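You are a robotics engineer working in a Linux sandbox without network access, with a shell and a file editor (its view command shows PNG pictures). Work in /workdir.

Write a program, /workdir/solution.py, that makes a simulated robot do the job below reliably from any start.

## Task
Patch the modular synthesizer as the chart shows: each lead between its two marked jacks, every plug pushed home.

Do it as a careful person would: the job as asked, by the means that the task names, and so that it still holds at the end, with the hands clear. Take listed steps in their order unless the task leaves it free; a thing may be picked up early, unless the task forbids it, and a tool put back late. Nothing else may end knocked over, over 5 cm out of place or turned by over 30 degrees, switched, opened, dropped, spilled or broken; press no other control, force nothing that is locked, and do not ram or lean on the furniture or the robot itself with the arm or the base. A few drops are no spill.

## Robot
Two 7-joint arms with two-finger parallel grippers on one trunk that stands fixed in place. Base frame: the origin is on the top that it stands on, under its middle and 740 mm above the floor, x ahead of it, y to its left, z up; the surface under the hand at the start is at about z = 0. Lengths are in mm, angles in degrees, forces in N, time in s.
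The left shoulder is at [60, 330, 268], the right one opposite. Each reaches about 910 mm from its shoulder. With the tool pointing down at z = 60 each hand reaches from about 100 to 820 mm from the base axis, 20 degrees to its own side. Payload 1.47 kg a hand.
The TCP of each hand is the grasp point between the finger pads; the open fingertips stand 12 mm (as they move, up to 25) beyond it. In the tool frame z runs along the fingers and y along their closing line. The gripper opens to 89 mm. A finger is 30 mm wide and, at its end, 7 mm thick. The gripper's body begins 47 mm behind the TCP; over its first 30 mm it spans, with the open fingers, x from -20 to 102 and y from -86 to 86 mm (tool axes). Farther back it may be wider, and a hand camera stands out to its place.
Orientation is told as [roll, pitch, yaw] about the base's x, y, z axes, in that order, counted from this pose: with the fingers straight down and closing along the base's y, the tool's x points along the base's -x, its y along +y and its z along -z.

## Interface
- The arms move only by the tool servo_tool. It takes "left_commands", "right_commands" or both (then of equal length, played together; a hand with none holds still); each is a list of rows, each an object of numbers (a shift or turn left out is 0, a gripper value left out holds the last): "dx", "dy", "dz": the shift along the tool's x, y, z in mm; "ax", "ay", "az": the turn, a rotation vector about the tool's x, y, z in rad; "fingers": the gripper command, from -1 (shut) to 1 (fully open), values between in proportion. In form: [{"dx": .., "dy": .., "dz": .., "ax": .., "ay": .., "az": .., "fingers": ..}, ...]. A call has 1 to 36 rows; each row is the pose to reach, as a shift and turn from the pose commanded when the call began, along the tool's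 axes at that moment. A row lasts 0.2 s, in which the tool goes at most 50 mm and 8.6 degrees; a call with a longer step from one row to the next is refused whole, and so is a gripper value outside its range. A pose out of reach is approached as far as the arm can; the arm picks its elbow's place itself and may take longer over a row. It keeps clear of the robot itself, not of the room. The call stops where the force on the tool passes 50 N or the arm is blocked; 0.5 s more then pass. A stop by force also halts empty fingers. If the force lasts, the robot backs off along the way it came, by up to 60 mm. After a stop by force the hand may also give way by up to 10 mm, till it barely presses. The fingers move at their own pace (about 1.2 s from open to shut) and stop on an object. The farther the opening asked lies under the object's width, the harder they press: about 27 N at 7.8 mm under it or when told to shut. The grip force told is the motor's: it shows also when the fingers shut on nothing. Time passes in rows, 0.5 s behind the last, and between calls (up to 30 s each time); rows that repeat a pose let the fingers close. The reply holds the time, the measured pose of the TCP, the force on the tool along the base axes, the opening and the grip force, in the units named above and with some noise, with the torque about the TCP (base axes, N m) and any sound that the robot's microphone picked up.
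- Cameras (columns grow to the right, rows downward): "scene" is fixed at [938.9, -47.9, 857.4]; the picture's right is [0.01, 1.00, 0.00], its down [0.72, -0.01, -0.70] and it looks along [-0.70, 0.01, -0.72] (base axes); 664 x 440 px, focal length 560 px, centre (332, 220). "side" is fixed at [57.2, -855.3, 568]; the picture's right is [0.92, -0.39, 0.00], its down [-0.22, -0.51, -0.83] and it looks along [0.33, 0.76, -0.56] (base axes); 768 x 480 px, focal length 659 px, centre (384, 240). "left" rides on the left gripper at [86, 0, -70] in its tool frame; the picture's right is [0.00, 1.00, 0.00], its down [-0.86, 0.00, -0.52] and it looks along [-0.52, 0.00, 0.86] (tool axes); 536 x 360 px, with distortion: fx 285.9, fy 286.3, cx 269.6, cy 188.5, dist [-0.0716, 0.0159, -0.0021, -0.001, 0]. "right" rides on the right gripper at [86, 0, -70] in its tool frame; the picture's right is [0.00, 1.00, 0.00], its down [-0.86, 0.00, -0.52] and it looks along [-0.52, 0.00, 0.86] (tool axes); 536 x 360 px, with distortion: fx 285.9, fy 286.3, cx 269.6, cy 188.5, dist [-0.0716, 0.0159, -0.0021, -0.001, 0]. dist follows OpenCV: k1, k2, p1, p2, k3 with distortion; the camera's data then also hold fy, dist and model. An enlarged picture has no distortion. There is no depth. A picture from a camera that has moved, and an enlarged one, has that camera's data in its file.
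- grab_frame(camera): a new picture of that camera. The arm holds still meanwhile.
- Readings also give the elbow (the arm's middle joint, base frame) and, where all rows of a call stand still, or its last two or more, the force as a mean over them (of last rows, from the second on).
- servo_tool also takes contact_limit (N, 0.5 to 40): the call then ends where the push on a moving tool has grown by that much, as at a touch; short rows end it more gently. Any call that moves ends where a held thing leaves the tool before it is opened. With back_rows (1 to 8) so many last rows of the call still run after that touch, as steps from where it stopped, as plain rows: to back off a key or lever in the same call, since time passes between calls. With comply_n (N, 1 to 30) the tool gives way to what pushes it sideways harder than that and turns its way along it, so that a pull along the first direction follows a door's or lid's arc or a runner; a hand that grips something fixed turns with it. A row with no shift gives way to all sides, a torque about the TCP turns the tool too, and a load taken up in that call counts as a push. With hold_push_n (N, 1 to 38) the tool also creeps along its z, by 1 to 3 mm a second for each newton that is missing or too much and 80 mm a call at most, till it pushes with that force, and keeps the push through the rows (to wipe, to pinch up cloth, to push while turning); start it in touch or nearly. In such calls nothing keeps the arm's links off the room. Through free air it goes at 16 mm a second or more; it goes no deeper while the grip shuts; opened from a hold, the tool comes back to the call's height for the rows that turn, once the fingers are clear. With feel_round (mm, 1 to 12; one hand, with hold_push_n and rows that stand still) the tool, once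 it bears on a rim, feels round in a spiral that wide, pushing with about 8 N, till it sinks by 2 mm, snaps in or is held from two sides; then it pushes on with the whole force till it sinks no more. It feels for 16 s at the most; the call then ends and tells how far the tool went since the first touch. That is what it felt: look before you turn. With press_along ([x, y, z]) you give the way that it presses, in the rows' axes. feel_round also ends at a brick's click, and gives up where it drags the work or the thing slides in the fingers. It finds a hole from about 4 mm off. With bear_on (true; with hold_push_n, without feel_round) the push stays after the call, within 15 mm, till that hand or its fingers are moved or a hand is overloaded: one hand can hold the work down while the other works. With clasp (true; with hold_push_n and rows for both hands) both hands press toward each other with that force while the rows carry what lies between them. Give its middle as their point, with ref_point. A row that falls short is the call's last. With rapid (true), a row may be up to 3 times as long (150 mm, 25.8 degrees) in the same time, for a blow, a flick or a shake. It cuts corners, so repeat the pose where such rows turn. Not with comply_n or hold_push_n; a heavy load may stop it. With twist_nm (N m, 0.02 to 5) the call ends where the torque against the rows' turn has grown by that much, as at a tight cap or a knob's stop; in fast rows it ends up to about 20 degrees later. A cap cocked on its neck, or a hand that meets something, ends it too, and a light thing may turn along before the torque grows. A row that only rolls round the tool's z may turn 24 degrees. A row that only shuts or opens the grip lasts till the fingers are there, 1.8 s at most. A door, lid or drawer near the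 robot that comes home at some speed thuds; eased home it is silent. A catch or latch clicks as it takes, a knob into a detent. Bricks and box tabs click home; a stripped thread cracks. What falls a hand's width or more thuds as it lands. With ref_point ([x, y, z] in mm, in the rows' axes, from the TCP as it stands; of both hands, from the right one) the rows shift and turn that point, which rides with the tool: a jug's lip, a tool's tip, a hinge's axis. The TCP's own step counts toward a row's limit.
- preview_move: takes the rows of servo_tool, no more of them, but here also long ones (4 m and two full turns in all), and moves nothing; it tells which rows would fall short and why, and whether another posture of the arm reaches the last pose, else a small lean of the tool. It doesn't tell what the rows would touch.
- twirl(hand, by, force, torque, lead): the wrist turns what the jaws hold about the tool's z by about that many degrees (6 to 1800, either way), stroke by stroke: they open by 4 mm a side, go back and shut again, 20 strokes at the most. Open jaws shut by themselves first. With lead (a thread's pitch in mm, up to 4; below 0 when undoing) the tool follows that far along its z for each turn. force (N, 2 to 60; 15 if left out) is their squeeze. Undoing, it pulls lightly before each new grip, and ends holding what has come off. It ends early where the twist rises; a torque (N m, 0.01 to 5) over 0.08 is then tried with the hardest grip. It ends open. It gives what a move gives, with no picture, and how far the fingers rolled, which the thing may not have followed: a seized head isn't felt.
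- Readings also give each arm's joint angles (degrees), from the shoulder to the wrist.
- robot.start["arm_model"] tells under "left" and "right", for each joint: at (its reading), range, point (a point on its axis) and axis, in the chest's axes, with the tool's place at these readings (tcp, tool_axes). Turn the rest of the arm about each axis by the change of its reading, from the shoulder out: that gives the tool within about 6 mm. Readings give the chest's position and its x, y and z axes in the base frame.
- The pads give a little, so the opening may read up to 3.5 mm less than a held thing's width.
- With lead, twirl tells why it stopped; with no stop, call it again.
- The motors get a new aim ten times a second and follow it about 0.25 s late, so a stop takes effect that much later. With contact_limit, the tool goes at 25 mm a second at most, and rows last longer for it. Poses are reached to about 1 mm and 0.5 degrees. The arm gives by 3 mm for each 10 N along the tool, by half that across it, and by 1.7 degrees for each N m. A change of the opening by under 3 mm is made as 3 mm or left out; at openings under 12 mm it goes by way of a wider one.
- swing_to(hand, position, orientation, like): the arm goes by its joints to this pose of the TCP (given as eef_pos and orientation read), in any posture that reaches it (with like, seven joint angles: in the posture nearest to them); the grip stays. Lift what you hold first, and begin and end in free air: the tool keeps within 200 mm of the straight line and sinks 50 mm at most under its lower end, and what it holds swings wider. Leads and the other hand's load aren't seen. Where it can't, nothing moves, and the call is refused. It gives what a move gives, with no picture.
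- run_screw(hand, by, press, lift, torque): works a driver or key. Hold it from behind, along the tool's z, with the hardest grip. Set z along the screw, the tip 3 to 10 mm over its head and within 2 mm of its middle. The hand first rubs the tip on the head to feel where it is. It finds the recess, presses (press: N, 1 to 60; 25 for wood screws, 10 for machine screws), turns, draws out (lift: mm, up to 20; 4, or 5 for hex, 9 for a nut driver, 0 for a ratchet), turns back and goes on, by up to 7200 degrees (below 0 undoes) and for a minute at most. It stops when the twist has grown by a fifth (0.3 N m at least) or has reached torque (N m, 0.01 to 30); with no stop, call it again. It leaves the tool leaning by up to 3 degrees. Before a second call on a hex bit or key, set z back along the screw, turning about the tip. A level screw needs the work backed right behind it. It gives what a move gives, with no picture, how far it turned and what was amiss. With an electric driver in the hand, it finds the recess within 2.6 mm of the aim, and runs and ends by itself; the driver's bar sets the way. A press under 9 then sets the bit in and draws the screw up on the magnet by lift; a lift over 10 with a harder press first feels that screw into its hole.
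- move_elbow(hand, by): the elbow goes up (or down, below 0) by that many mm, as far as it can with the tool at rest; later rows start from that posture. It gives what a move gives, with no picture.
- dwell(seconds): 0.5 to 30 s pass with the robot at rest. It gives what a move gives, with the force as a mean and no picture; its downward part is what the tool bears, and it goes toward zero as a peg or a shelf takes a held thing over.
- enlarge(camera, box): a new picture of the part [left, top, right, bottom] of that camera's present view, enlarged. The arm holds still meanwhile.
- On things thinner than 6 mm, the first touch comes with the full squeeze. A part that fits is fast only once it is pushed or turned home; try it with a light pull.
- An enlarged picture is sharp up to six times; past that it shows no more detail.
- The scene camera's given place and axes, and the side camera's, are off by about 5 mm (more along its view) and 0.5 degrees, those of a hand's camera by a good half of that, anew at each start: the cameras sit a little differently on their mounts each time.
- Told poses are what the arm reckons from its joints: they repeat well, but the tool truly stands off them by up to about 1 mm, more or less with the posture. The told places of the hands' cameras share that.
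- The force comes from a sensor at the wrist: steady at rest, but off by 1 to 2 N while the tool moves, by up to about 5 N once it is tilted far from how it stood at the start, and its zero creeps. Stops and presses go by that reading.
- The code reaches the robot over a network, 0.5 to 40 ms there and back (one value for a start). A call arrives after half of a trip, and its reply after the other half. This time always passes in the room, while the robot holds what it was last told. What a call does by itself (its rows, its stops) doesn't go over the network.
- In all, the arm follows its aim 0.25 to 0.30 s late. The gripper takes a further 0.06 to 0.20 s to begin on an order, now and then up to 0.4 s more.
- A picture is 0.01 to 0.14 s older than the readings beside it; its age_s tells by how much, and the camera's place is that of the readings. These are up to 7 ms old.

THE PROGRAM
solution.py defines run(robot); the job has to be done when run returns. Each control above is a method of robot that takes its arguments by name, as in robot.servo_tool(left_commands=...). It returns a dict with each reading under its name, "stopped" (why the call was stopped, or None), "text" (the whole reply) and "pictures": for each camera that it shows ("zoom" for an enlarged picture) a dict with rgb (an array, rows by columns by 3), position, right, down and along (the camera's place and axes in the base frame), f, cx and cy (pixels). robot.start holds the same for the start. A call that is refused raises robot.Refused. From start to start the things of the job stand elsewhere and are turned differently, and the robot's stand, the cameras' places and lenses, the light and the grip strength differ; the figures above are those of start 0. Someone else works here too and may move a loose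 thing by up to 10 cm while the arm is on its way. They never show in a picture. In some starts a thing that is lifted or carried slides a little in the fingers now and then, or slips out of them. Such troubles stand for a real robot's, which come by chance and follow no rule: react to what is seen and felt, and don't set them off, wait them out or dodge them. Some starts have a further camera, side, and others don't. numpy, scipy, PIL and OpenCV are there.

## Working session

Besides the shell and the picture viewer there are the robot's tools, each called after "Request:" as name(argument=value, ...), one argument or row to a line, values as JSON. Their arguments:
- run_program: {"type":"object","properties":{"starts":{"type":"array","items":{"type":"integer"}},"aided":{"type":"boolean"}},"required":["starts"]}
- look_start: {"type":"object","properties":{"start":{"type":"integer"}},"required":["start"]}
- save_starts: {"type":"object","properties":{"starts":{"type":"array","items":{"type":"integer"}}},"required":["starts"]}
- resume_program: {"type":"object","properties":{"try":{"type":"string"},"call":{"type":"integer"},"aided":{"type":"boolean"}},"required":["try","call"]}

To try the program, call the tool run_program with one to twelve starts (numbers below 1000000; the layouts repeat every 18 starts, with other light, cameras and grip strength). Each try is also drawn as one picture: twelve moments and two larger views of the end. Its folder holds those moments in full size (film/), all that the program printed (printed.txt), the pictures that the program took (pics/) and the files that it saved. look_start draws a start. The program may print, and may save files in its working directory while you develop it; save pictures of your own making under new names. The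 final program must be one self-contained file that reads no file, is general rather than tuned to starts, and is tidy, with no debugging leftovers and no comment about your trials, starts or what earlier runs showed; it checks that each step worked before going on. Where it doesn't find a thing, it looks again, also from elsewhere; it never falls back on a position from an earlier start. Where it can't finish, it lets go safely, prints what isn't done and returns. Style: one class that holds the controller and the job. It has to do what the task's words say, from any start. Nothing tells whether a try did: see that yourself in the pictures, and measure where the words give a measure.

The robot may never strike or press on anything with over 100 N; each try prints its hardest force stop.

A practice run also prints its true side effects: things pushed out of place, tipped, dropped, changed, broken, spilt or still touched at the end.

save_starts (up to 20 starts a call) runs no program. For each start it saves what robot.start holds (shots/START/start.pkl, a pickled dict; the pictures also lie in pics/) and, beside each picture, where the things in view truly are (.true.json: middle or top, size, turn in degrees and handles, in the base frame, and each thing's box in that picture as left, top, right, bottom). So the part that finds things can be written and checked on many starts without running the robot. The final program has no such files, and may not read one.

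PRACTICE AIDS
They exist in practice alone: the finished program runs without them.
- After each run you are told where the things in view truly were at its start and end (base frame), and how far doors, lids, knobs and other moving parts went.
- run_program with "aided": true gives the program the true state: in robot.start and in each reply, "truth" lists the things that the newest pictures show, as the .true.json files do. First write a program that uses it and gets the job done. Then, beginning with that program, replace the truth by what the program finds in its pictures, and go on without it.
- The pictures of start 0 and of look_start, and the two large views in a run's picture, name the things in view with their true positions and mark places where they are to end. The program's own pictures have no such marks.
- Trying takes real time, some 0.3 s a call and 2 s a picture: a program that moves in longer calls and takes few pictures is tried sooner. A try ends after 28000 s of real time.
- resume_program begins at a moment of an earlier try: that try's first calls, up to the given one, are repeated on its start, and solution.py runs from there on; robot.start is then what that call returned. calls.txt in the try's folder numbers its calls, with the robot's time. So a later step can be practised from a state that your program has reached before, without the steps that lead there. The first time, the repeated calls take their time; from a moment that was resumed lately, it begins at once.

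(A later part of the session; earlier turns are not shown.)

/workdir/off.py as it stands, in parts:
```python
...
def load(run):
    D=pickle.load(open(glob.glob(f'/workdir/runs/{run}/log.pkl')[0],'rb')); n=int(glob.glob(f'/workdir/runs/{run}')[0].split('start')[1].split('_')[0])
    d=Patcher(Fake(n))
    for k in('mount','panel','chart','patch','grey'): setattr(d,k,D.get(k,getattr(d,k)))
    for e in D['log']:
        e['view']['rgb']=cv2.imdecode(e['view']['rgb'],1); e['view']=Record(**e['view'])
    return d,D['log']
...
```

Request:
run_program(
  starts=[0,1,2,3,7,4,6,8,9,10,12,13],
  aided=true,
)

```text
start 0: the program ran to its end; ended at 1163 s after 862 calls; force stops 0; side effects: none; picture: runs/023_start0/film.png
truly, at the start (base frame, mm): red patch lead middle [240.0, 235.0, 4.0]; red patch plug middle [104.0, 198.0, 8.0], turned -65.0 degrees; red patch plug middle [124.0, 154.0, 8.0], turned -65.0 degrees; blue patch lead middle [389.0, 327.0, 4.0]; blue patch plug middle [266.0, 396.0, 8.0], turned -110.0 degrees; blue patch plug middle [250.0, 351.0, 8.0], turned -110.0 degrees; yellow patch lead middle [447.0, -439.0, 4.0]; yellow patch plug middle [320.0, -377.0, 8.0], turned -106.0 degrees; yellow patch plug middle [307.0, -423.0, 8.0], turned -106.0 degrees; green patch lead middle [305.0, -319.0, 4.0]; green patch plug middle [170.0, -276.0, 8.0], turned -98.0 degrees; green patch plug middle [163.0, -324.0, 8.0], turned -98.0 degrees; modular rate knob middle [362.0, 128.0, 62.0], turned to 135.0 degrees (shut 0.0, open 270.0); modular pitch knob middle [362.0, 64.0, 62.0], turned to 135.0 degrees (shut 0.0, open 270.0); modular volume knob middle [362.0, -188.0, 62.0], turned to 135.0 degrees (shut 0.0, open 270.0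); modular tone knob middle [362.0, -20.0, 62.0], turned to 135.0 degrees (shut 0.0, open 270.0)
truly, at the end (base frame, mm): red patch lead middle [272.0, 99.0, 152.0]; red patch plug middle [288.0, 64.0, 60.0], turned 62.0 degrees; red patch plug middle [243.0, 6.0, 60.0], turned 10.0 degrees; blue patch lead middle [244.0, 59.0, 138.0]; blue patch plug middle [288.0, -20.0, 60.0], turned -110.0 degrees; blue patch plug middle [288.0, 128.0, 60.0], turned -3.0 degrees; yellow patch lead middle [298.0, -130.0, 101.0]; yellow patch plug middle [243.0, -162.0, 60.0], turned -159.0 degrees; yellow patch plug middle [243.0, -46.0, 60.0], turned -69.0 degrees; green patch lead middle [234.0, -148.0, 127.0]; green patch plug middle [288.0, -104.0, 60.0], turned 105.0 degrees; green patch plug middle [288.0, -188.0, 60.0], turned -170.0 degrees; modular volume knob middle [362.0, -188.0, 62.0], turned to 135.0 degrees (shut 0.0, open 270.0)
truly, parts that move: modular rate knob turns from 0 (shut) to 270 (open) degrees: 135 at the start, 135 to 135 on the way, 135 at the end; modular pitch knob turns from 0 (shut) to 270 (open) degrees: 135 at the start, 135 to 135 on the way, 135 at the end; modular volume knob turns from 0 (shut) to 270 (open) degrees: 135 at the start, 135 to 135 on the way, 135 at the end; modular tone knob turns from 0 (shut) to 270 (open) degrees: 135 at the start, 135 to 135 on the way, 135 at the end; modular decay knob turns from 0 (shut) to 270 (open) degrees: 135 at the start, 135 to 135 on the way, 135 at the end
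8 lay red 0@258; take failed g(150 -270 8) az184 el0 s0.85@387; take failed g(152 -275 8) az187 el0 s0.90@415; e2; lay red 91.0@691; lay red 0@743

start 1: the program ran to its end; ended at 715 s after 554 calls; force stops 0; side effects: none; picture: runs/023_start1/film.png
truly, at the start (base frame, mm): red patch lead middle [298.0, 259.0, 4.0]; red patch plug middle [161.0, 283.0, 8.0], turned -94.0 degrees; red patch plug middle [157.0, 235.0, 8.0], turned -94.0 degrees; blue patch lead middle [514.0, 434.0, 4.0]; blue patch plug middle [375.0, 409.0, 8.0], turned -70.0 degrees; blue patch plug middle [391.0, 364.0, 8.0], turned -70.0 degrees; yellow patch lead middle [304.0, -383.0, 4.0]; yellow patch plug middle [179.0, -317.0, 8.0], turned -108.0 degrees; yellow patch plug middle [164.0, -363.0, 8.0], turned -108.0 degrees; green patch lead middle [276.0, -226.0, 4.0]; green patch plug middle [137.0, -197.0, 8.0], turned -75.0 degrees; green patch plug middle [149.0, -243.0, 8.0], turned -75.0 degrees; modular rate knob middle [412.0, 178.0, 62.0], turned to 135.0 degrees (shut 0.0, open 270.0); modular pitch knob middle [412.0, 114.0, 62.0], turned to 135.0 degrees (shut 0.0, open 270.0); modular tone knob middle [412.0, 30.0, 62.0], turned to 135.0 degrees (shut 0.0, open 270.0); modular volume knob middle [412.0, -138.0, 62.0], turned to 135.0 degrees (shut 0.0, open 270.0)
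truly, at the end (base frame, mm): red patch lead middle [320.0, 114.0, 187.0]; red patch plug middle [293.0, 56.0, 60.0], turned -94.0 degrees; red patch plug middle [338.0, 114.0, 60.0], turned -69.0 degrees; blue patch lead middle [382.0, 106.0, 98.0]; blue patch plug middle [338.0, 30.0, 60.0], turned -50.0 degrees; blue patch plug middle [338.0, 178.0, 60.0], turned -10.0 degrees; yellow patch lead middle [325.0, -81.0, 180.0]; yellow patch plug middle [293.0, -112.0, 60.0], turned -146.0 degrees; yellow patch plug middle [293.0, 4.0, 60.0], turned -71.0 degrees; green patch lead middle [355.0, -99.0, 187.0]; green patch plug middle [338.0, -138.0, 60.0], turned -122.0 degrees; green patch plug middle [338.0, -54.0, 60.0], turned -100.0 degrees; modular rate knob middle [412.0, 178.0, 62.0], turned to 135.0 degrees (shut 0.0, open 270.0)
truly, parts that move: modular rate knob turns from 0 (shut) to 270 (open) degrees: 135 at the start, 135 to 135 on the way, 135 at the end; modular pitch knob turns from 0 (shut) to 270 (open) degrees: 135 at the start, 135 to 135 on the way, 135 at the end; modular tone knob turns from 0 (shut) to 270 (open) degrees: 135 at the start, 135 to 135 on the way, 135 at the end; modular volume knob turns from 0 (shut) to 270 (open) degrees: 135 at the start, 135 to 135 on the way, 135 at the end; modular decay knob turns from 0 (shut) to 270 (open) degrees: 135 at the start, 135 to 135 on the way, 135 at the end
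8

start 2: the program ran to its end; ended at 933 s after 722 calls; force stops 0; side effects: none; picture: runs/023_start2/film.png
truly, at the start (base frame, mm): red patch lead middle [472.0, 256.0, 4.0]; red patch plug middle [332.0, 272.0, 8.0], turned -87.0 degrees; red patch plug middle [335.0, 224.0, 8.0], turned -87.0 degrees; blue patch lead middle [327.0, 300.0, 4.0]; blue patch plug middle [196.0, 317.0, 8.0], turned -101.0 degrees; blue patch plug middle [187.0, 270.0, 8.0], turned -101.0 degrees; yellow patch lead middle [307.0, -380.0, 4.0]; yellow patch plug middle [164.0, -385.0, 8.0], turned -73.0 degrees; yellow patch plug middle [179.0, -431.0, 8.0], turned -73.0 degrees; green patch lead middle [492.0, -332.0, 4.0]; green patch plug middle [357.0, -290.0, 8.0], turned -97.0 degrees; green patch plug middle [351.0, -338.0, 8.0], turned -97.0 degrees; modular volume knob middle [412.0, -188.0, 62.0], turned to 135.0 degrees (shut 0.0, open 270.0); modular pitch knob middle [412.0, 64.0, 62.0], turned to 135.0 degrees (shut 0.0, open 270.0); modular rate knob middle [412.0, 128.0, 62.0], turned to 135.0 degrees (shut 0.0, open 270.0); modular decay knob middle [412.0, -104.0, 62.0], turned to 135.0 degrees (shut 0.0, open 270.0)
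truly, at the end (base frame, mm): red patch lead middle [336.0, 3.0, 91.0]; red patch plug middle [338.0, 64.0, 60.0], turned -30.0 degrees; red patch plug middle [293.0, 6.0, 60.0], turned 69.0 degrees; blue patch lead middle [343.0, 16.0, 108.0]; blue patch plug middle [338.0, -20.0, 60.0], turned 38.0 degrees; blue patch plug middle [338.0, 128.0, 60.0], turned -73.0 degrees; yellow patch lead middle [247.0, -117.0, 174.0]; yellow patch plug middle [293.0, -46.0, 60.0], turned -175.0 degrees; yellow patch plug middle [293.0, -162.0, 60.0], turned -154.0 degrees; green patch lead middle [371.0, -146.0, 191.0]; green patch plug middle [338.0, -104.0, 60.0], turned -29.0 degrees; green patch plug middle [338.0, -188.0, 60.0], turned -160.0 degrees; modular volume knob middle [412.0, -188.0, 62.0], turned to 135.0 degrees (shut 0.0, open 270.0)
truly, parts that move: modular volume knob turns from 0 (shut) to 270 (open) degrees: 135 at the start, 135 to 135 on the way, 135 at the end; modular pitch knob turns from 0 (shut) to 270 (open) degrees: 135 at the start, 135 to 135 on the way, 135 at the end; modular rate knob turns from 0 (shut) to 270 (open) degrees: 135 at the start, 135 to 135 on the way, 135 at the end; modular decay knob turns from 0 (shut) to 270 (open) degrees: 135 at the start, 135 to 135 on the way, 135 at the end; modular tone knob turns from 0 (shut) to 270 (open) degrees: 135 at the start, 135 to 135 on the way, 135 at the end
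8 e2; lay green 59.0@310; e5; lay yellow 0@489; e2; blocked FILTER IN 32@652

start 3: the program ran to its end; ended at 1144 s after 851 calls; force stops 0; side effects: none; picture: runs/023_start3/film.png
truly, at the start (base frame, mm): red patch lead middle [468.0, 237.0, 4.0]; red patch plug middle [327.0, 218.0, 8.0], turned -73.0 degrees; red patch plug middle [342.0, 172.0, 8.0], turned -73.0 degrees; blue patch lead middle [382.0, 246.0, 10.0]; blue patch plug middle [264.0, 321.0, 8.0], turned -113.0 degrees; blue patch plug middle [245.0, 277.0, 8.0], turned -113.0 degrees; yellow patch lead middle [410.0, -491.0, 4.0]; yellow patch plug middle [278.0, -439.0, 8.0], turned -101.0 degrees; yellow patch plug middle [268.0, -486.0, 8.0], turned -101.0 degrees; green patch lead middle [335.0, -380.0, 4.0]; green patch plug middle [198.0, -347.0, 8.0], turned -93.0 degrees; green patch plug middle [195.0, -395.0, 8.0], turned -93.0 degrees; modular rate knob middle [412.0, 78.0, 62.0], turned to 135.0 degrees (shut 0.0, open 270.0); modular pitch knob middle [412.0, 14.0, 62.0], turned to 135.0 degrees (shut 0.0, open 270.0); modular volume knob middle [412.0, -238.0, 62.0], turned to 135.0 degrees (shut 0.0, open 270.0); modular decay knob middle [412.0, -154.0, 62.0], turned to 135.0 degrees (shut 0.0, open 270.0)
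truly, at the end (base frame, mm): red patch lead middle [307.0, -64.0, 91.0]; red patch plug middle [338.0, 14.0, 60.0], turned 61.0 degrees; red patch plug middle [293.0, -44.0, 60.0], turned 130.0 degrees; blue patch lead middle [293.0, 20.0, 91.0]; blue patch plug middle [338.0, 78.0, 60.0], turned -5.0 degrees; blue patch plug middle [338.0, -70.0, 60.0], turned 90.0 degrees; yellow patch lead middle [251.0, -166.0, 176.0]; yellow patch plug middle [293.0, -96.0, 60.0], turned -150.0 degrees; yellow patch plug middle [293.0, -212.0, 60.0], turned -155.0 degrees; green patch lead middle [389.0, -202.0, 103.0]; green patch plug middle [338.0, -154.0, 60.0], turned 130.0 degrees; green patch plug middle [338.0, -238.0, 60.0], turned 39.0 degrees; modular volume knob middle [412.0, -238.0, 62.0], turned to 135.0 degrees (shut 0.0, open 270.0)
truly, parts that move: modular rate knob turns from 0 (shut) to 270 (open) degrees: 135 at the start, 135 to 135 on the way, 135 at the end; modular pitch knob turns from 0 (shut) to 270 (open) degrees: 135 at the start, 135 to 135 on the way, 135 at the end; modular volume knob turns from 0 (shut) to 270 (open) degrees: 135 at the start, 135 to 135 on the way, 135 at the end; modular decay knob turns from 0 (shut) to 270 (open) degrees: 135 at the start, 135 to 135 on the way, 135 at the end; modular tone knob turns from 0 (shut) to 270 (open) degrees: 135 at the start, 135 to 135 on the way, 135 at the end
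8 lay blue 43.0@117; lay red 75.0@271; e2; take failed y(84 -473 8) az238 el0 s0.99@579; lay yellow 139.0@604; carry failed@605; lay yellow 0@701; lay yellow 0@745

start 7: the program ran to its end; ended at 965 s after 732 calls; force stops 0; side effects: none; picture: runs/023_start7/film.png
truly, at the start (base frame, mm): red patch lead middle [353.0, 279.0, 4.0]; red patch plug middle [213.0, 257.0, 8.0], turned -71.0 degrees; red patch plug middle [229.0, 212.0, 8.0], turned -71.0 degrees; blue patch lead middle [413.0, 410.0, 4.0]; blue patch plug middle [283.0, 354.0, 8.0], turned -57.0 degrees; blue patch plug middle [310.0, 314.0, 8.0], turned -57.0 degrees; yellow patch lead middle [314.0, -332.0, 7.0]; yellow patch plug middle [173.0, -331.0, 8.0], turned -76.0 degrees; yellow patch plug middle [185.0, -378.0, 8.0], turned -76.0 degrees; green patch lead middle [446.0, -367.0, 4.0]; green patch plug middle [317.0, -308.0, 8.0], turned -105.0 degrees; green patch plug middle [305.0, -354.0, 8.0], turned -105.0 degrees; modular rate knob middle [412.0, 128.0, 62.0], turned to 135.0 degrees (shut 0.0, open 270.0); modular pitch knob middle [412.0, 64.0, 62.0], turned to 135.0 degrees (shut 0.0, open 270.0); modular volume knob middle [412.0, -188.0, 62.0], turned to 135.0 degrees (shut 0.0, open 270.0); modular tone knob middle [412.0, -20.0, 62.0], turned to 135.0 degrees (shut 0.0, open 270.0)
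truly, at the end (base frame, mm): red patch lead middle [277.0, 69.0, 164.0]; red patch plug middle [338.0, 64.0, 60.0], turned 111.0 degrees; red patch plug middle [293.0, 6.0, 60.0], turned -54.0 degrees; blue patch lead middle [297.0, 56.0, 128.0]; blue patch plug middle [338.0, -20.0, 60.0], turned 59.0 degrees; blue patch plug middle [338.0, 128.0, 60.0], turned -24.0 degrees; yellow patch lead middle [290.0, -130.0, 94.0]; yellow patch plug middle [293.0, -162.0, 61.0], turned 18.0 degrees; yellow patch plug middle [293.0, -46.0, 60.0], turned -22.0 degrees; green patch lead middle [327.0, -121.0, 94.0]; green patch plug middle [338.0, -188.0, 60.0], turned -157.0 degrees; green patch plug middle [338.0, -104.0, 60.0], turned -44.0 degrees; modular volume knob middle [412.0, -188.0, 62.0], turned to 135.0 degrees (shut 0.0, open 270.0)
truly, parts that move: modular rate knob turns from 0 (shut) to 270 (open) degrees: 135 at the start, 135 to 135 on the way, 135 at the end; modular pitch knob turns from 0 (shut) to 270 (open) degrees: 135 at the start, 135 to 135 on the way, 135 at the end; modular volume knob turns from 0 (shut) to 270 (open) degrees: 135 at the start, 135 to 135 on the way, 135 at the end; modular tone knob turns from 0 (shut) to 270 (open) degrees: 135 at the start, 135 to 135 on the way, 135 at the end; modular decay knob turns from 0 (shut) to 270 (open) degrees: 135 at the start, 135 to 135 on the way, 135 at the end
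8 lay red 123.0@228; lay green 43.0@414; blocked ENV OUT 32@479; blocked ENV OUT 32@521

start 4: the program ran to its end; ended at 859 s after 652 calls; force stops 0; side effects: none; picture: runs/023_start4/film.png
truly, at the start (base frame, mm): red patch lead middle [211.0, 149.0, 65.0]; red patch plug middle [112.0, 203.0, 8.0], turned -102.0 degrees; red patch plug middle [103.0, 156.0, 8.0], turned -102.0 degrees; blue patch lead middle [383.0, 289.0, 4.0]; blue patch plug middle [285.0, 391.0, 8.0], turned -126.0 degrees; blue patch plug middle [256.0, 353.0, 8.0], turned -126.0 degrees; yellow patch lead middle [460.0, -285.0, 4.0]; yellow patch plug middle [329.0, -339.0, 8.0], turned -58.0 degrees; yellow patch plug middle [355.0, -379.0, 8.0], turned -58.0 degrees; green patch lead middle [220.0, -262.0, 19.0]; green patch plug middle [134.0, -192.0, 8.0], turned -76.0 degrees; green patch plug middle [146.0, -242.0, 8.0], turned -76.0 degrees; modular rate knob middle [362.0, 178.0, 62.0], turned to 135.0 degrees (shut 0.0, open 270.0); modular pitch knob middle [362.0, 114.0, 62.0], turned to 135.0 degrees (shut 0.0, open 270.0); modular volume knob middle [362.0, -138.0, 62.0], turned to 135.0 degrees (shut 0.0, open 270.0); modular decay knob middle [362.0, -54.0, 62.0], turned to 135.0 degrees (shut 0.0, open 270.0)
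truly, at the end (base frame, mm): red patch lead middle [272.0, 24.0, 98.0]; red patch plug middle [243.0, 56.0, 60.0], turned 2.0 degrees; red patch plug middle [288.0, 114.0, 60.0], turned -35.0 degrees; blue patch lead middle [251.0, 103.0, 86.0]; blue patch plug middle [288.0, 178.0, 60.0], turned 44.0 degrees; blue patch plug middle [288.0, 30.0, 60.0], turned 159.0 degrees; yellow patch lead middle [263.0, -84.0, 174.0]; yellow patch plug middle [243.0, 4.0, 60.0], turned 65.0 degrees; yellow patch plug middle [243.0, -112.0, 60.0], turned -138.0 degrees; green patch lead middle [301.0, -146.0, 105.0]; green patch plug middle [288.0, -138.0, 60.0], turned -109.0 degrees; green patch plug middle [288.0, -54.0, 60.0], turned -37.0 degrees; modular rate knob middle [362.0, 178.0, 62.0], turned to 135.0 degrees (shut 0.0, open 270.0); drum hoop middle [510.0, -625.0, 15.0], turned 90.0 degrees
truly, parts that move: modular rate knob turns from 0 (shut) to 270 (open) degrees: 135 at the start, 135 to 135 on the way, 135 at the end; modular pitch knob turns from 0 (shut) to 270 (open) degrees: 135 at the start, 135 to 135 on the way, 135 at the end; modular volume knob turns from 0 (shut) to 270 (open) degrees: 135 at the start, 135 to 135 on the way, 135 at the end; modular decay knob turns from 0 (shut) to 270 (open) degrees: 135 at the start, 135 to 135 on the way, 135 at the end; modular tone knob turns from 0 (shut) to 270 (open) degrees: 135 at the start, 135 to 135 on the way, 135 at the end
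8 slip OSC RAMP 32@213; slip OSC RAMP 35@225; lost w26@233; lay red 0@233

start 6: the program ran to its end; ended at 1388 s after 993 calls; force stops 0; side effects: none; picture: runs/023_start6/film.png
truly, at the start (base frame, mm): red patch lead middle [282.0, 280.0, 4.0]; red patch plug middle [142.0, 262.0, 8.0], turned -73.0 degrees; red patch plug middle [156.0, 216.0, 8.0], turned -73.0 degrees; blue patch lead middle [455.0, 428.0, 4.0]; blue patch plug middle [324.0, 375.0, 8.0], turned -58.0 degrees; blue patch plug middle [350.0, 334.0, 8.0], turned -58.0 degrees; yellow patch lead middle [445.0, -360.0, 4.0]; yellow patch plug middle [312.0, -408.0, 8.0], turned -60.0 degrees; yellow patch plug middle [336.0, -449.0, 8.0], turned -60.0 degrees; green patch lead middle [195.0, -133.0, 25.0]; green patch plug middle [121.0, -219.0, 8.0], turned -57.0 degrees; green patch plug middle [147.0, -259.0, 8.0], turned -57.0 degrees; modular pitch knob middle [362.0, 64.0, 62.0], turned to 135.0 degrees (shut 0.0, open 270.0); modular rate knob middle [362.0, 128.0, 62.0], turned to 135.0 degrees (shut 0.0, open 270.0); modular tone knob middle [362.0, -20.0, 62.0], turned to 135.0 degrees (shut 0.0, open 270.0); modular volume knob middle [362.0, -188.0, 62.0], turned to 135.0 degrees (shut 0.0, open 270.0)
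truly, at the end (base frame, mm): red patch lead middle [295.0, 20.0, 190.0]; red patch plug middle [288.0, 64.0, 61.0], turned -68.0 degrees; red patch plug middle [243.0, 6.0, 60.0], turned -39.0 degrees; blue patch lead middle [315.0, 47.0, 100.0]; blue patch plug middle [288.0, -20.0, 60.0], turned -98.0 degrees; blue patch plug middle [288.0, 128.0, 60.0], turned -8.0 degrees; yellow patch lead middle [193.0, -110.0, 172.0]; yellow patch plug middle [243.0, -46.0, 60.0], turned -124.0 degrees; yellow patch plug middle [243.0, -162.0, 60.0], turned -162.0 degrees; green patch lead middle [232.0, -169.0, 120.0]; green patch plug middle [288.0, -188.0, 60.0], turned -119.0 degrees; green patch plug middle [288.0, -104.0, 60.0], turned 0.0 degrees; modular volume knob middle [362.0, -188.0, 62.0], turned to 135.0 degrees (shut 0.0, open 270.0)
truly, parts that move: modular pitch knob turns from 0 (shut) to 270 (open) degrees: 135 at the start, 135 to 135 on the way, 135 at the end; modular rate knob turns from 0 (shut) to 270 (open) degrees: 135 at the start, 135 to 135 on the way, 135 at the end; modular tone knob turns from 0 (shut) to 270 (open) degrees: 135 at the start, 135 to 135 on the way, 135 at the end; modular volume knob turns from 0 (shut) to 270 (open) degrees: 135 at the start, 135 to 135 on the way, 135 at the end; modular decay knob turns from 0 (shut) to 270 (open) degrees: 135 at the start, 135 to 135 on the way, 135 at the end
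8 lay red 139.0@242; carry failed@243; lay red 187.0@271; carry failed@272; lay red 155.0@299; carry failed@300; lay red 171.0@330; carry failed@331; approach failed y(467 111 111) az235 el49 s0.61@426; lay yellow 0@649; enter failed FILTER OUT@773; carry failed@789; lay yellow 0@789; approach failed y(377 -347 8) az326 el0 s0.97@842; lay yellow 0@878; wriggle@962

start 8: the program ran to its end; ended at 1244 s after 892 calls; force stops 0; side effects: none; picture: runs/023_start8/film.png
truly, at the start (base frame, mm): red patch lead middle [416.0, 377.0, 4.0]; red patch plug middle [276.0, 363.0, 8.0], turned -74.0 degrees; red patch plug middle [289.0, 317.0, 8.0], turned -74.0 degrees; blue patch lead middle [476.0, 516.0, 4.0]; blue patch plug middle [340.0, 480.0, 8.0], turned -66.0 degrees; blue patch plug middle [360.0, 436.0, 8.0], turned -66.0 degrees; yellow patch lead middle [307.0, -276.0, 4.0]; yellow patch plug middle [172.0, -234.0, 8.0], turned -97.0 degrees; yellow patch plug middle [166.0, -282.0, 8.0], turned -97.0 degrees; green patch lead middle [466.0, -293.0, 4.0]; green patch plug middle [342.0, -224.0, 8.0], turned -109.0 degrees; green patch plug middle [326.0, -270.0, 8.0], turned -109.0 degrees; modular rate knob middle [412.0, 228.0, 62.0], turned to 135.0 degrees (shut 0.0, open 270.0); modular pitch knob middle [412.0, 164.0, 62.0], turned to 135.0 degrees (shut 0.0, open 270.0); modular volume knob middle [412.0, -88.0, 62.0], turned to 135.0 degrees (shut 0.0, open 270.0); modular decay knob middle [412.0, -4.0, 62.0], turned to 135.0 degrees (shut 0.0, open 270.0)
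truly, at the end (base frame, mm): red patch lead middle [342.0, 186.0, 107.0]; red patch plug middle [338.0, 164.0, 60.0], turned -53.0 degrees; red patch plug middle [293.0, 106.0, 60.0], turned 69.0 degrees; blue patch lead middle [391.0, 161.0, 99.0]; blue patch plug middle [338.0, 80.0, 60.0], turned -100.0 degrees; blue patch plug middle [338.0, 228.0, 60.0], turned -10.0 degrees; yellow patch lead middle [330.0, -8.0, 175.0]; yellow patch plug middle [293.0, -62.0, 60.0], turned -135.0 degrees; yellow patch plug middle [293.0, 54.0, 60.0], turned -72.0 degrees; green patch lead middle [359.0, -53.0, 180.0]; green patch plug middle [338.0, -4.0, 60.0], turned -36.0 degrees; green patch plug middle [338.0, -88.0, 60.0], turned -162.0 degrees; modular rate knob middle [412.0, 228.0, 62.0], turned to 135.0 degrees (shut 0.0, open 270.0); drum hoop middle [560.0, -575.0, 15.0], turned 90.0 degrees; modular pitch knob middle [412.0, 164.0, 62.0], turned to 135.0 degrees (shut 0.0, open 270.0)
truly, parts that move: modular rate knob turns from 0 (shut) to 270 (open) degrees: 135 at the start, 135 to 135 on the way, 135 at the end; modular pitch knob turns from 0 (shut) to 270 (open) degrees: 135 at the start, 135 to 135 on the way, 135 at the end; modular volume knob turns from 0 (shut) to 270 (open) degrees: 135 at the start, 135 to 135 on the way, 135 at the end; modular decay knob turns from 0 (shut) to 270 (open) degrees: 135 at the start, 135 to 135 on the way, 135 at the end; modular tone knob turns from 0 (shut) to 270 (open) degrees: 135 at the start, 135 to 135 on the way, 135 at the end
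8 lay red 91.0@241; carry failed@248; take failed g(246 -184 8) az194 el0 s0.85@468; take failed g(248 -181 8) az190 el0 s0.93@500; take failed g(240 -179 8) az186 el0 s0.95@522; take failed g(240 -180 8) az187 el0 s0.94@542; lay red 107.0@593; lay green 219.0@738; carry failed@739; lay green 0@778

start 9: the program ran to its end; ended at 1621 s after 1166 calls; force stops 0; side effects: none; picture: runs/023_start9/film.png
truly, at the start (base frame, mm): red patch lead middle [253.0, 160.0, 77.0]; red patch plug middle [177.0, 201.0, 8.0], turned -96.0 degrees; red patch plug middle [172.0, 153.0, 8.0], turned -96.0 degrees; blue patch lead middle [454.0, 342.0, 4.0]; blue patch plug middle [337.0, 421.0, 8.0], turned -114.0 degrees; blue patch plug middle [317.0, 377.0, 8.0], turned -114.0 degrees; yellow patch lead middle [308.0, -326.0, 3.0]; yellow patch plug middle [167.0, -347.0, 8.0], turned -52.0 degrees; yellow patch plug middle [197.0, -385.0, 8.0], turned -52.0 degrees; green patch lead middle [425.0, -255.0, 4.0]; green patch plug middle [284.0, -257.0, 8.0], turned -79.0 degrees; green patch plug middle [293.0, -304.0, 8.0], turned -79.0 degrees; modular volume knob middle [412.0, -138.0, 62.0], turned to 135.0 degrees (shut 0.0, open 270.0); modular decay knob middle [412.0, -54.0, 62.0], turned to 135.0 degrees (shut 0.0, open 270.0); modular pitch knob middle [412.0, 114.0, 62.0], turned to 135.0 degrees (shut 0.0, open 270.0); modular rate knob middle [412.0, 178.0, 62.0], turned to 135.0 degrees (shut 0.0, open 270.0)
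truly, at the end (base frame, mm): red patch lead middle [301.0, 125.0, 113.0]; red patch plug middle [293.0, 56.0, 60.0], turned -88.0 degrees; red patch plug middle [338.0, 114.0, 60.0], turned -21.0 degrees; blue patch lead middle [299.0, 134.0, 122.0]; blue patch plug middle [338.0, 178.0, 60.0], turned 6.0 degrees; blue patch plug middle [338.0, 30.0, 60.0], turned 174.0 degrees; yellow patch lead middle [286.0, -80.0, 118.0]; yellow patch plug middle [293.0, -112.0, 60.0], turned 174.0 degrees; yellow patch plug middle [293.0, 4.0, 60.0], turned 94.0 degrees; green patch lead middle [329.0, -70.0, 99.0]; green patch plug middle [338.0, -54.0, 60.0], turned -91.0 degrees; green patch plug middle [338.0, -138.0, 60.0], turned 159.0 degrees; modular rate knob middle [412.0, 178.0, 62.0], turned to 135.0 degrees (shut 0.0, open 270.0)
truly, parts that move: modular volume knob turns from 0 (shut) to 270 (open) degrees: 135 at the start, 134.9 to 135 on the way, 134.9 at the end; modular decay knob turns from 0 (shut) to 270 (open) degrees: 135 at the start, 135 to 135 on the way, 135 at the end; modular pitch knob turns from 0 (shut) to 270 (open) degrees: 135 at the start, 135 to 135 on the way, 135 at the end; modular rate knob turns from 0 (shut) to 270 (open) degrees: 135 at the start, 135 to 135 on the way, 135 at the end; modular tone knob turns from 0 (shut) to 270 (open) degrees: 135 at the start, 135 to 135 on the way, 135 at the end
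8 take failed r(137 157 7) az174 el0 s1.00@182; blocked AMP IN 32@371; e5; approach failed r(268 270 8) az67 el0 s0.95@692; approach failed r(266 270 8) az68 el0 s0.95@783; take failed r(265 271 8) az69 el0 s0.96@818; lay red 155.0@914; carry failed@915; lay red 75.0@954; take failed r(257 248 2) az192 el-11 s1.00@1017; lay red 59.0@1050

start 10: the program ran to its end; ended at 799 s after 607 calls; force stops 0; side effects: none; picture: runs/023_start10/film.png
truly, at the start (base frame, mm): red patch lead middle [324.0, 302.0, 4.0]; red patch plug middle [208.0, 349.0, 8.0], turned -124.0 degrees; red patch plug middle [182.0, 309.0, 8.0], turned -124.0 degrees; blue patch lead middle [389.0, 541.0, 4.0]; blue patch plug middle [259.0, 486.0, 8.0], turned -57.0 degrees; blue patch plug middle [285.0, 446.0, 8.0], turned -57.0 degrees; yellow patch lead middle [331.0, -288.0, 6.0]; yellow patch plug middle [185.0, -309.0, 8.0], turned -71.0 degrees; yellow patch plug middle [221.0, -376.0, 8.0], turned -64.0 degrees; green patch lead middle [356.0, -233.0, 5.0]; green patch plug middle [231.0, -178.0, 9.0], turned 62.0 degrees; green patch plug middle [221.0, -248.0, 8.0], turned 101.0 degrees; modular rate knob middle [412.0, 228.0, 62.0], turned to 135.0 degrees (shut 0.0, open 270.0); modular pitch knob middle [412.0, 164.0, 62.0], turned to 135.0 degrees (shut 0.0, open 270.0); modular tone knob middle [412.0, 80.0, 62.0], turned to 135.0 degrees (shut 0.0, open 270.0); modular volume knob middle [412.0, -88.0, 62.0], turned to 135.0 degrees (shut 0.0, open 270.0)
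truly, at the end (base frame, mm): red patch lead middle [331.0, 173.0, 93.0]; red patch plug middle [338.0, 164.0, 60.0], turned 104.0 degrees; red patch plug middle [293.0, 106.0, 60.0], turned 98.0 degrees; blue patch lead middle [306.0, 177.0, 101.0]; blue patch plug middle [338.0, 80.0, 60.0], turned -49.0 degrees; blue patch plug middle [338.0, 228.0, 60.0], turned -7.0 degrees; yellow patch lead middle [276.0, 18.0, 88.0]; yellow patch plug middle [293.0, 54.0, 60.0], turned -99.0 degrees; yellow patch plug middle [293.0, -62.0, 60.0], turned -168.0 degrees; green patch lead middle [274.0, -37.0, 126.0]; green patch plug middle [338.0, -4.0, 60.0], turned -23.0 degrees; green patch plug middle [338.0, -88.0, 60.0], turned -19.0 degrees; modular rate knob middle [412.0, 228.0, 62.0], turned to 135.0 degrees (shut 0.0, open 270.0); drum hoop middle [560.0, -575.0, 15.0], turned 90.0 degrees; modular pitch knob middle [412.0, 164.0, 62.0], turned to 135.0 degrees (shut 0.0, open 270.0)
truly, parts that move: modular rate knob turns from 0 (shut) to 270 (open) degrees: 135 at the start, 135 to 135 on the way, 135 at the end; modular pitch knob turns from 0 (shut) to 270 (open) degrees: 135 at the start, 135 to 135 on the way, 135 at the end; modular tone knob turns from 0 (shut) to 270 (open) degrees: 135 at the start, 135 to 135 on the way, 135 at the end; modular volume knob turns from 0 (shut) to 270 (open) degrees: 135 at the start, 135 to 135 on the way, 135 at the end; modular decay knob turns from 0 (shut) to 270 (open) degrees: 135 at the start, 135 to 135 on the way, 135 at the end
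8 blocked FILTER OUT 32@403

start 12: the program ran to its end; ended at 1018 s after 729 calls; force stops 2, the hardest at 64 N; side effects: none; picture: runs/023_start12/film.png
truly, at the start (base frame, mm): red patch lead middle [360.0, 239.0, 4.0]; red patch plug middle [220.0, 221.0, 8.0], turned -73.0 degrees; red patch plug middle [234.0, 175.0, 8.0], turned -73.0 degrees; blue patch lead middle [486.0, 275.0, 5.0]; blue patch plug middle [367.0, 351.0, 8.0], turned -113.0 degrees; blue patch plug middle [349.0, 306.0, 8.0], turned -113.0 degrees; yellow patch lead middle [391.0, -530.0, 4.0]; yellow patch plug middle [257.0, -485.0, 8.0], turned -99.0 degrees; yellow patch plug middle [250.0, -532.0, 8.0], turned -99.0 degrees; green patch lead middle [426.0, -398.0, 4.0]; green patch plug middle [288.0, -363.0, 8.0], turned -94.0 degrees; green patch plug middle [285.0, -411.0, 8.0], turned -94.0 degrees; modular volume knob middle [412.0, -238.0, 62.0], turned to 135.0 degrees (shut 0.0, open 270.0); modular rate knob middle [412.0, 78.0, 62.0], turned to 135.0 degrees (shut 0.0, open 270.0); modular pitch knob middle [412.0, 14.0, 62.0], turned to 135.0 degrees (shut 0.0, open 270.0); modular decay knob middle [412.0, -154.0, 62.0], turned to 135.0 degrees (shut 0.0, open 270.0)
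truly, at the end (base frame, mm): red patch lead middle [267.0, -5.0, 93.0]; red patch plug middle [338.0, 14.0, 60.0], turned -71.0 degrees; red patch plug middle [293.0, -44.0, 60.0], turned 7.0 degrees; blue patch lead middle [287.0, 27.0, 89.0]; blue patch plug middle [338.0, 78.0, 60.0], turned -4.0 degrees; blue patch plug middle [338.0, -70.0, 60.0], turned -76.0 degrees; yellow patch lead middle [299.0, -173.0, 174.0]; yellow patch plug middle [293.0, -96.0, 60.0], turned 115.0 degrees; yellow patch plug middle [293.0, -212.0, 60.0], turned -127.0 degrees; green patch lead middle [283.0, -162.0, 114.0]; green patch plug middle [338.0, -154.0, 60.0], turned -103.0 degrees; green patch plug middle [338.0, -238.0, 60.0], turned 125.0 degrees; modular volume knob middle [412.0, -238.0, 62.0], turned to 135.0 degrees (shut 0.0, open 270.0)
truly, parts that move: modular volume knob turns from 0 (shut) to 270 (open) degrees: 135 at the start, 135 to 135 on the way, 135 at the end; modular rate knob turns from 0 (shut) to 270 (open) degrees: 135 at the start, 135 to 135 on the way, 135 at the end; modular pitch knob turns from 0 (shut) to 270 (open) degrees: 135 at the start, 135 to 135 on the way, 135 at the end; modular decay knob turns from 0 (shut) to 270 (open) degrees: 135 at the start, 135 to 135 on the way, 135 at the end; modular tone knob turns from 0 (shut) to 270 (open) degrees: 135 at the start, 135 to 135 on the way, 135 at the end
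8 lay red 0@243; enter failed FILTER IN@314; STOP swing_to stopped (right hand): the force on the tool passed its limit at 64 N (the readings are from after the stop); the command@562; approach failed y(82 -489 8) az231 el0 s0.98@562; take failed y(81 -488 8) az229 el0 s0.98@583; STOP swing_to stopped (right hand): the force on the tool passed its limit at 62 N (the readings are from after the stop); the command@602; approach failed y(81 -488 8) az229 el0 s0.98@602; lay yellow 139.0@624

start 13: the program ran to its end; ended at 790 s after 608 calls; force stops 0; side effects: none; picture: runs/023_start13/film.png
truly, at the start (base frame, mm): red patch lead middle [285.0, 267.0, 5.0]; red patch plug middle [149.0, 248.0, 8.0], turned -72.0 degrees; red patch plug middle [156.0, 201.0, 8.0], turned -70.0 degrees; blue patch lead middle [312.0, 339.0, 5.0]; blue patch plug middle [168.0, 363.0, 8.0], turned -91.0 degrees; blue patch plug middle [180.0, 325.0, 8.0], turned -96.0 degrees; yellow patch lead middle [470.0, -353.0, 4.0]; yellow patch plug middle [337.0, -399.0, 8.0], turned -61.0 degrees; yellow patch plug middle [360.0, -441.0, 8.0], turned -61.0 degrees; green patch lead middle [337.0, -291.0, 4.0]; green patch plug middle [196.0, -268.0, 8.0], turned -81.0 degrees; green patch plug middle [204.0, -315.0, 8.0], turned -80.0 degrees; modular rate knob middle [412.0, 128.0, 62.0], turned to 135.0 degrees (shut 0.0, open 270.0); modular pitch knob middle [412.0, 64.0, 62.0], turned to 135.0 degrees (shut 0.0, open 270.0); modular tone knob middle [412.0, -20.0, 62.0], turned to 135.0 degrees (shut 0.0, open 270.0); modular volume knob middle [412.0, -188.0, 62.0], turned to 135.0 degrees (shut 0.0, open 270.0)
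truly, at the end (base frame, mm): red patch lead middle [382.0, 58.0, 123.0]; red patch plug middle [293.0, 6.0, 60.0], turned 51.0 degrees; red patch plug middle [338.0, 64.0, 60.0], turned 45.0 degrees; blue patch lead middle [384.0, 62.0, 120.0]; blue patch plug middle [338.0, -20.0, 60.0], turned -67.0 degrees; blue patch plug middle [338.0, 128.0, 60.0], turned -60.0 degrees; yellow patch lead middle [263.0, -117.0, 185.0]; yellow patch plug middle [293.0, -46.0, 60.0], turned -160.0 degrees; yellow patch plug middle [293.0, -162.0, 60.0], turned -151.0 degrees; green patch lead middle [371.0, -153.0, 179.0]; green patch plug middle [338.0, -188.0, 60.0], turned -121.0 degrees; green patch plug middle [338.0, -104.0, 60.0], turned -64.0 degrees; modular volume knob middle [412.0, -188.0, 62.0], turned to 135.0 degrees (shut 0.0, open 270.0)
truly, parts that move: modular rate knob turns from 0 (shut) to 270 (open) degrees: 135 at the start, 135 to 135 on the way, 135 at the end; modular pitch knob turns from 0 (shut) to 270 (open) degrees: 135 at the start, 135 to 135 on the way, 135 at the end; modular tone knob turns from 0 (shut) to 270 (open) degrees: 135 at the start, 135 to 135 on the way, 135 at the end; modular volume knob turns from 0 (shut) to 270 (open) degrees: 135 at the start, 135 to 135 on the way, 135 at the end; modular decay knob turns from 0 (shut) to 270 (open) degrees: 135 at the start, 135 to 135 on the way, 135 at the end
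8 e2; e5; wriggle@574; wriggle@581
```

```bash
cd /workdir; awk '/^\[c5[4-9][0-9] |^\[c6[0-3][0-9] /' runs/023_start12/trace.txt | cut -c1-260; grep -n "^56[0-2]\|^60[0-2]" runs/023_start12/calls.txt | cut -c1-300; grep -c REFUSED runs/023_start12/trace.txt
```

```text
[c559 754s p135] SURVEY right y(82 -489 8) az231 el0 s0.98
[c560 754s p135] PLAN y(82 -489 8) az231 el0 s0.98 -> None slant 110 behind 0 side [0. 0. 1.] J(-120 -6 24 156 -162 -48 -161) cost 0.8 nos 0 3s
[c562 761s p135] !! STOP swing_to stopped (right hand): the force on the tool passed its limit at 64 N (the readings are from after the stop); the command
[c562 761s p135]   travel failed (111 -454 97) (-120 -6 24 156 -162 -48 -161) at (198 -766 265) (-90 -24 10 149 -100 3 -146)
[c562 761s p135] !! approach failed y(82 -489 8) az231 el0 s0.98
[c576 777s p141] SURVEY right y(81 -488 8) az229 el0 s0.98
[c577 777s p141] PLAN y(81 -488 8) az229 el0 s0.98 -> None slant 50 behind 75 side [0. 0. 1.] J(8 -31 5 171 -19 75 157) cost 7.8 nos 0 3s
[c583 795s p141] !! take failed y(81 -488 8) az229 el0 s0.98
[c599 817s p147] SURVEY right y(81 -488 8) az229 el0 s0.98
[c600 817s p147] PLAN y(81 -488 8) az229 el0 s0.98 -> None slant 110 behind 0 side [0. 0. 1.] J(-121 -7 24 157 -162 -48 -161) cost 10.7 nos 0 3s
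[c602 824s p147] !! STOP swing_to stopped (right hand): the force on the tool passed its limit at 62 N (the readings are from after the stop); the command
[c602 824s p147]   travel failed (111 -454 97) (-121 -7 24 157 -162 -48 -161) at (196 -761 258) (-91 -24 10 149 -103 1 -145)
[c602 824s p147] !! approach failed y(81 -488 8) az229 el0 s0.98
[c616 838s p153] SURVEY right y(81 -489 8) az229 el0 s0.98
[c617 838s p153] PLAN y(81 -489 8) az229 el0 s0.98 -> None slant -90 behind 139 side [0. 0. 1.] J(47 -27 -37 163 155 -42 157) cost 16.8 nos 0 3s
[c624 858s p153]  measure True [-194.7    0.    19. ] slant -90.0 s0.82 w 3.7 F (-0 0 0)
[c624 858s p153] !! lay yellow 139.0
[c638 884s p153]  measure True [-194.7    0.    19. ] slant -90.0 s0.82 w 3.7 F (-0 0 0)
[c638 884s p153] CARRY 0 (-53 16 60 134 158 -40 158) snag 37
560:560 765.3 s swing_to
561:561 766.8 s swing_to
562:562 766.9 s grab_frame
600:600 827.7 s swing_to
601:601 829.4 s swing_to
602:602 829.5 s grab_frame
4
```

View /workdir/runs/023_start12/film.png

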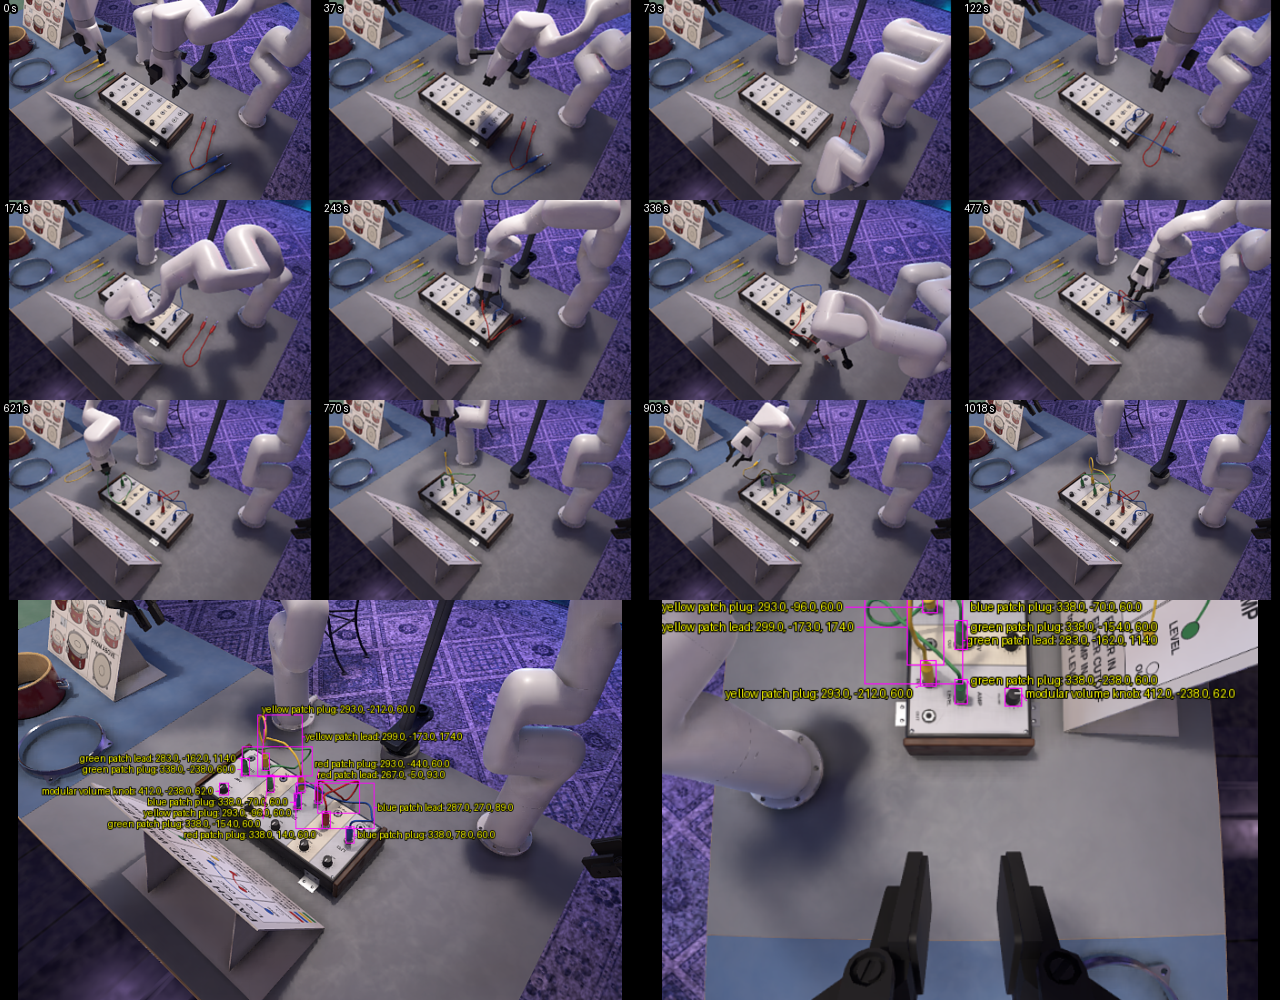

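```bash
cd /workdir; python3 - <<'E'
import pickle,numpy as np,cv2,glob,json
seen={}
for n in range(18):
    fs=glob.glob(f'shots/{n}/pics/*.true.json'); T=[]
    for f in fs:
        j=json.load(open(f)); T+= j if isinstance(j,list) else j.get('things',[])
    k=[t for t in T if 'pitch knob' in t['name']]
    if not k: continue
    P=np.array(k[0]['centre'])-[62,104,62]
    for t in T:
        if 'patch' in t['name'] and 'chart' not in t['name'] or 'knob' in t['name']: continue
        seen.setdefault(t['name'],[]).append((n,(np.array(t.get('centre') or t.get('top'))-P).round().tolist(),t.get('size'),t.get('yaw')))
for k,v in seen.items(): print(k,len(v),v[:3])
ims=[]
for n in (12,0,8,9):
    st=pickle.load(open(f'shots/{n}/start.pkl','rb'))
    for c in ('scene','side'):
        if c in st['pictures']: ims.append(cv2.resize(st['pictures'][c]['rgb'],(664,430)))
while len(ims)%3: ims.append(0*ims[0])
cv2.imwrite('v/a.png',np.vstack([np.hstack(ims[i:i+3]) for i in range(0,len(ims),3)])[...,::-1])
E
```

```text
(no output)
```

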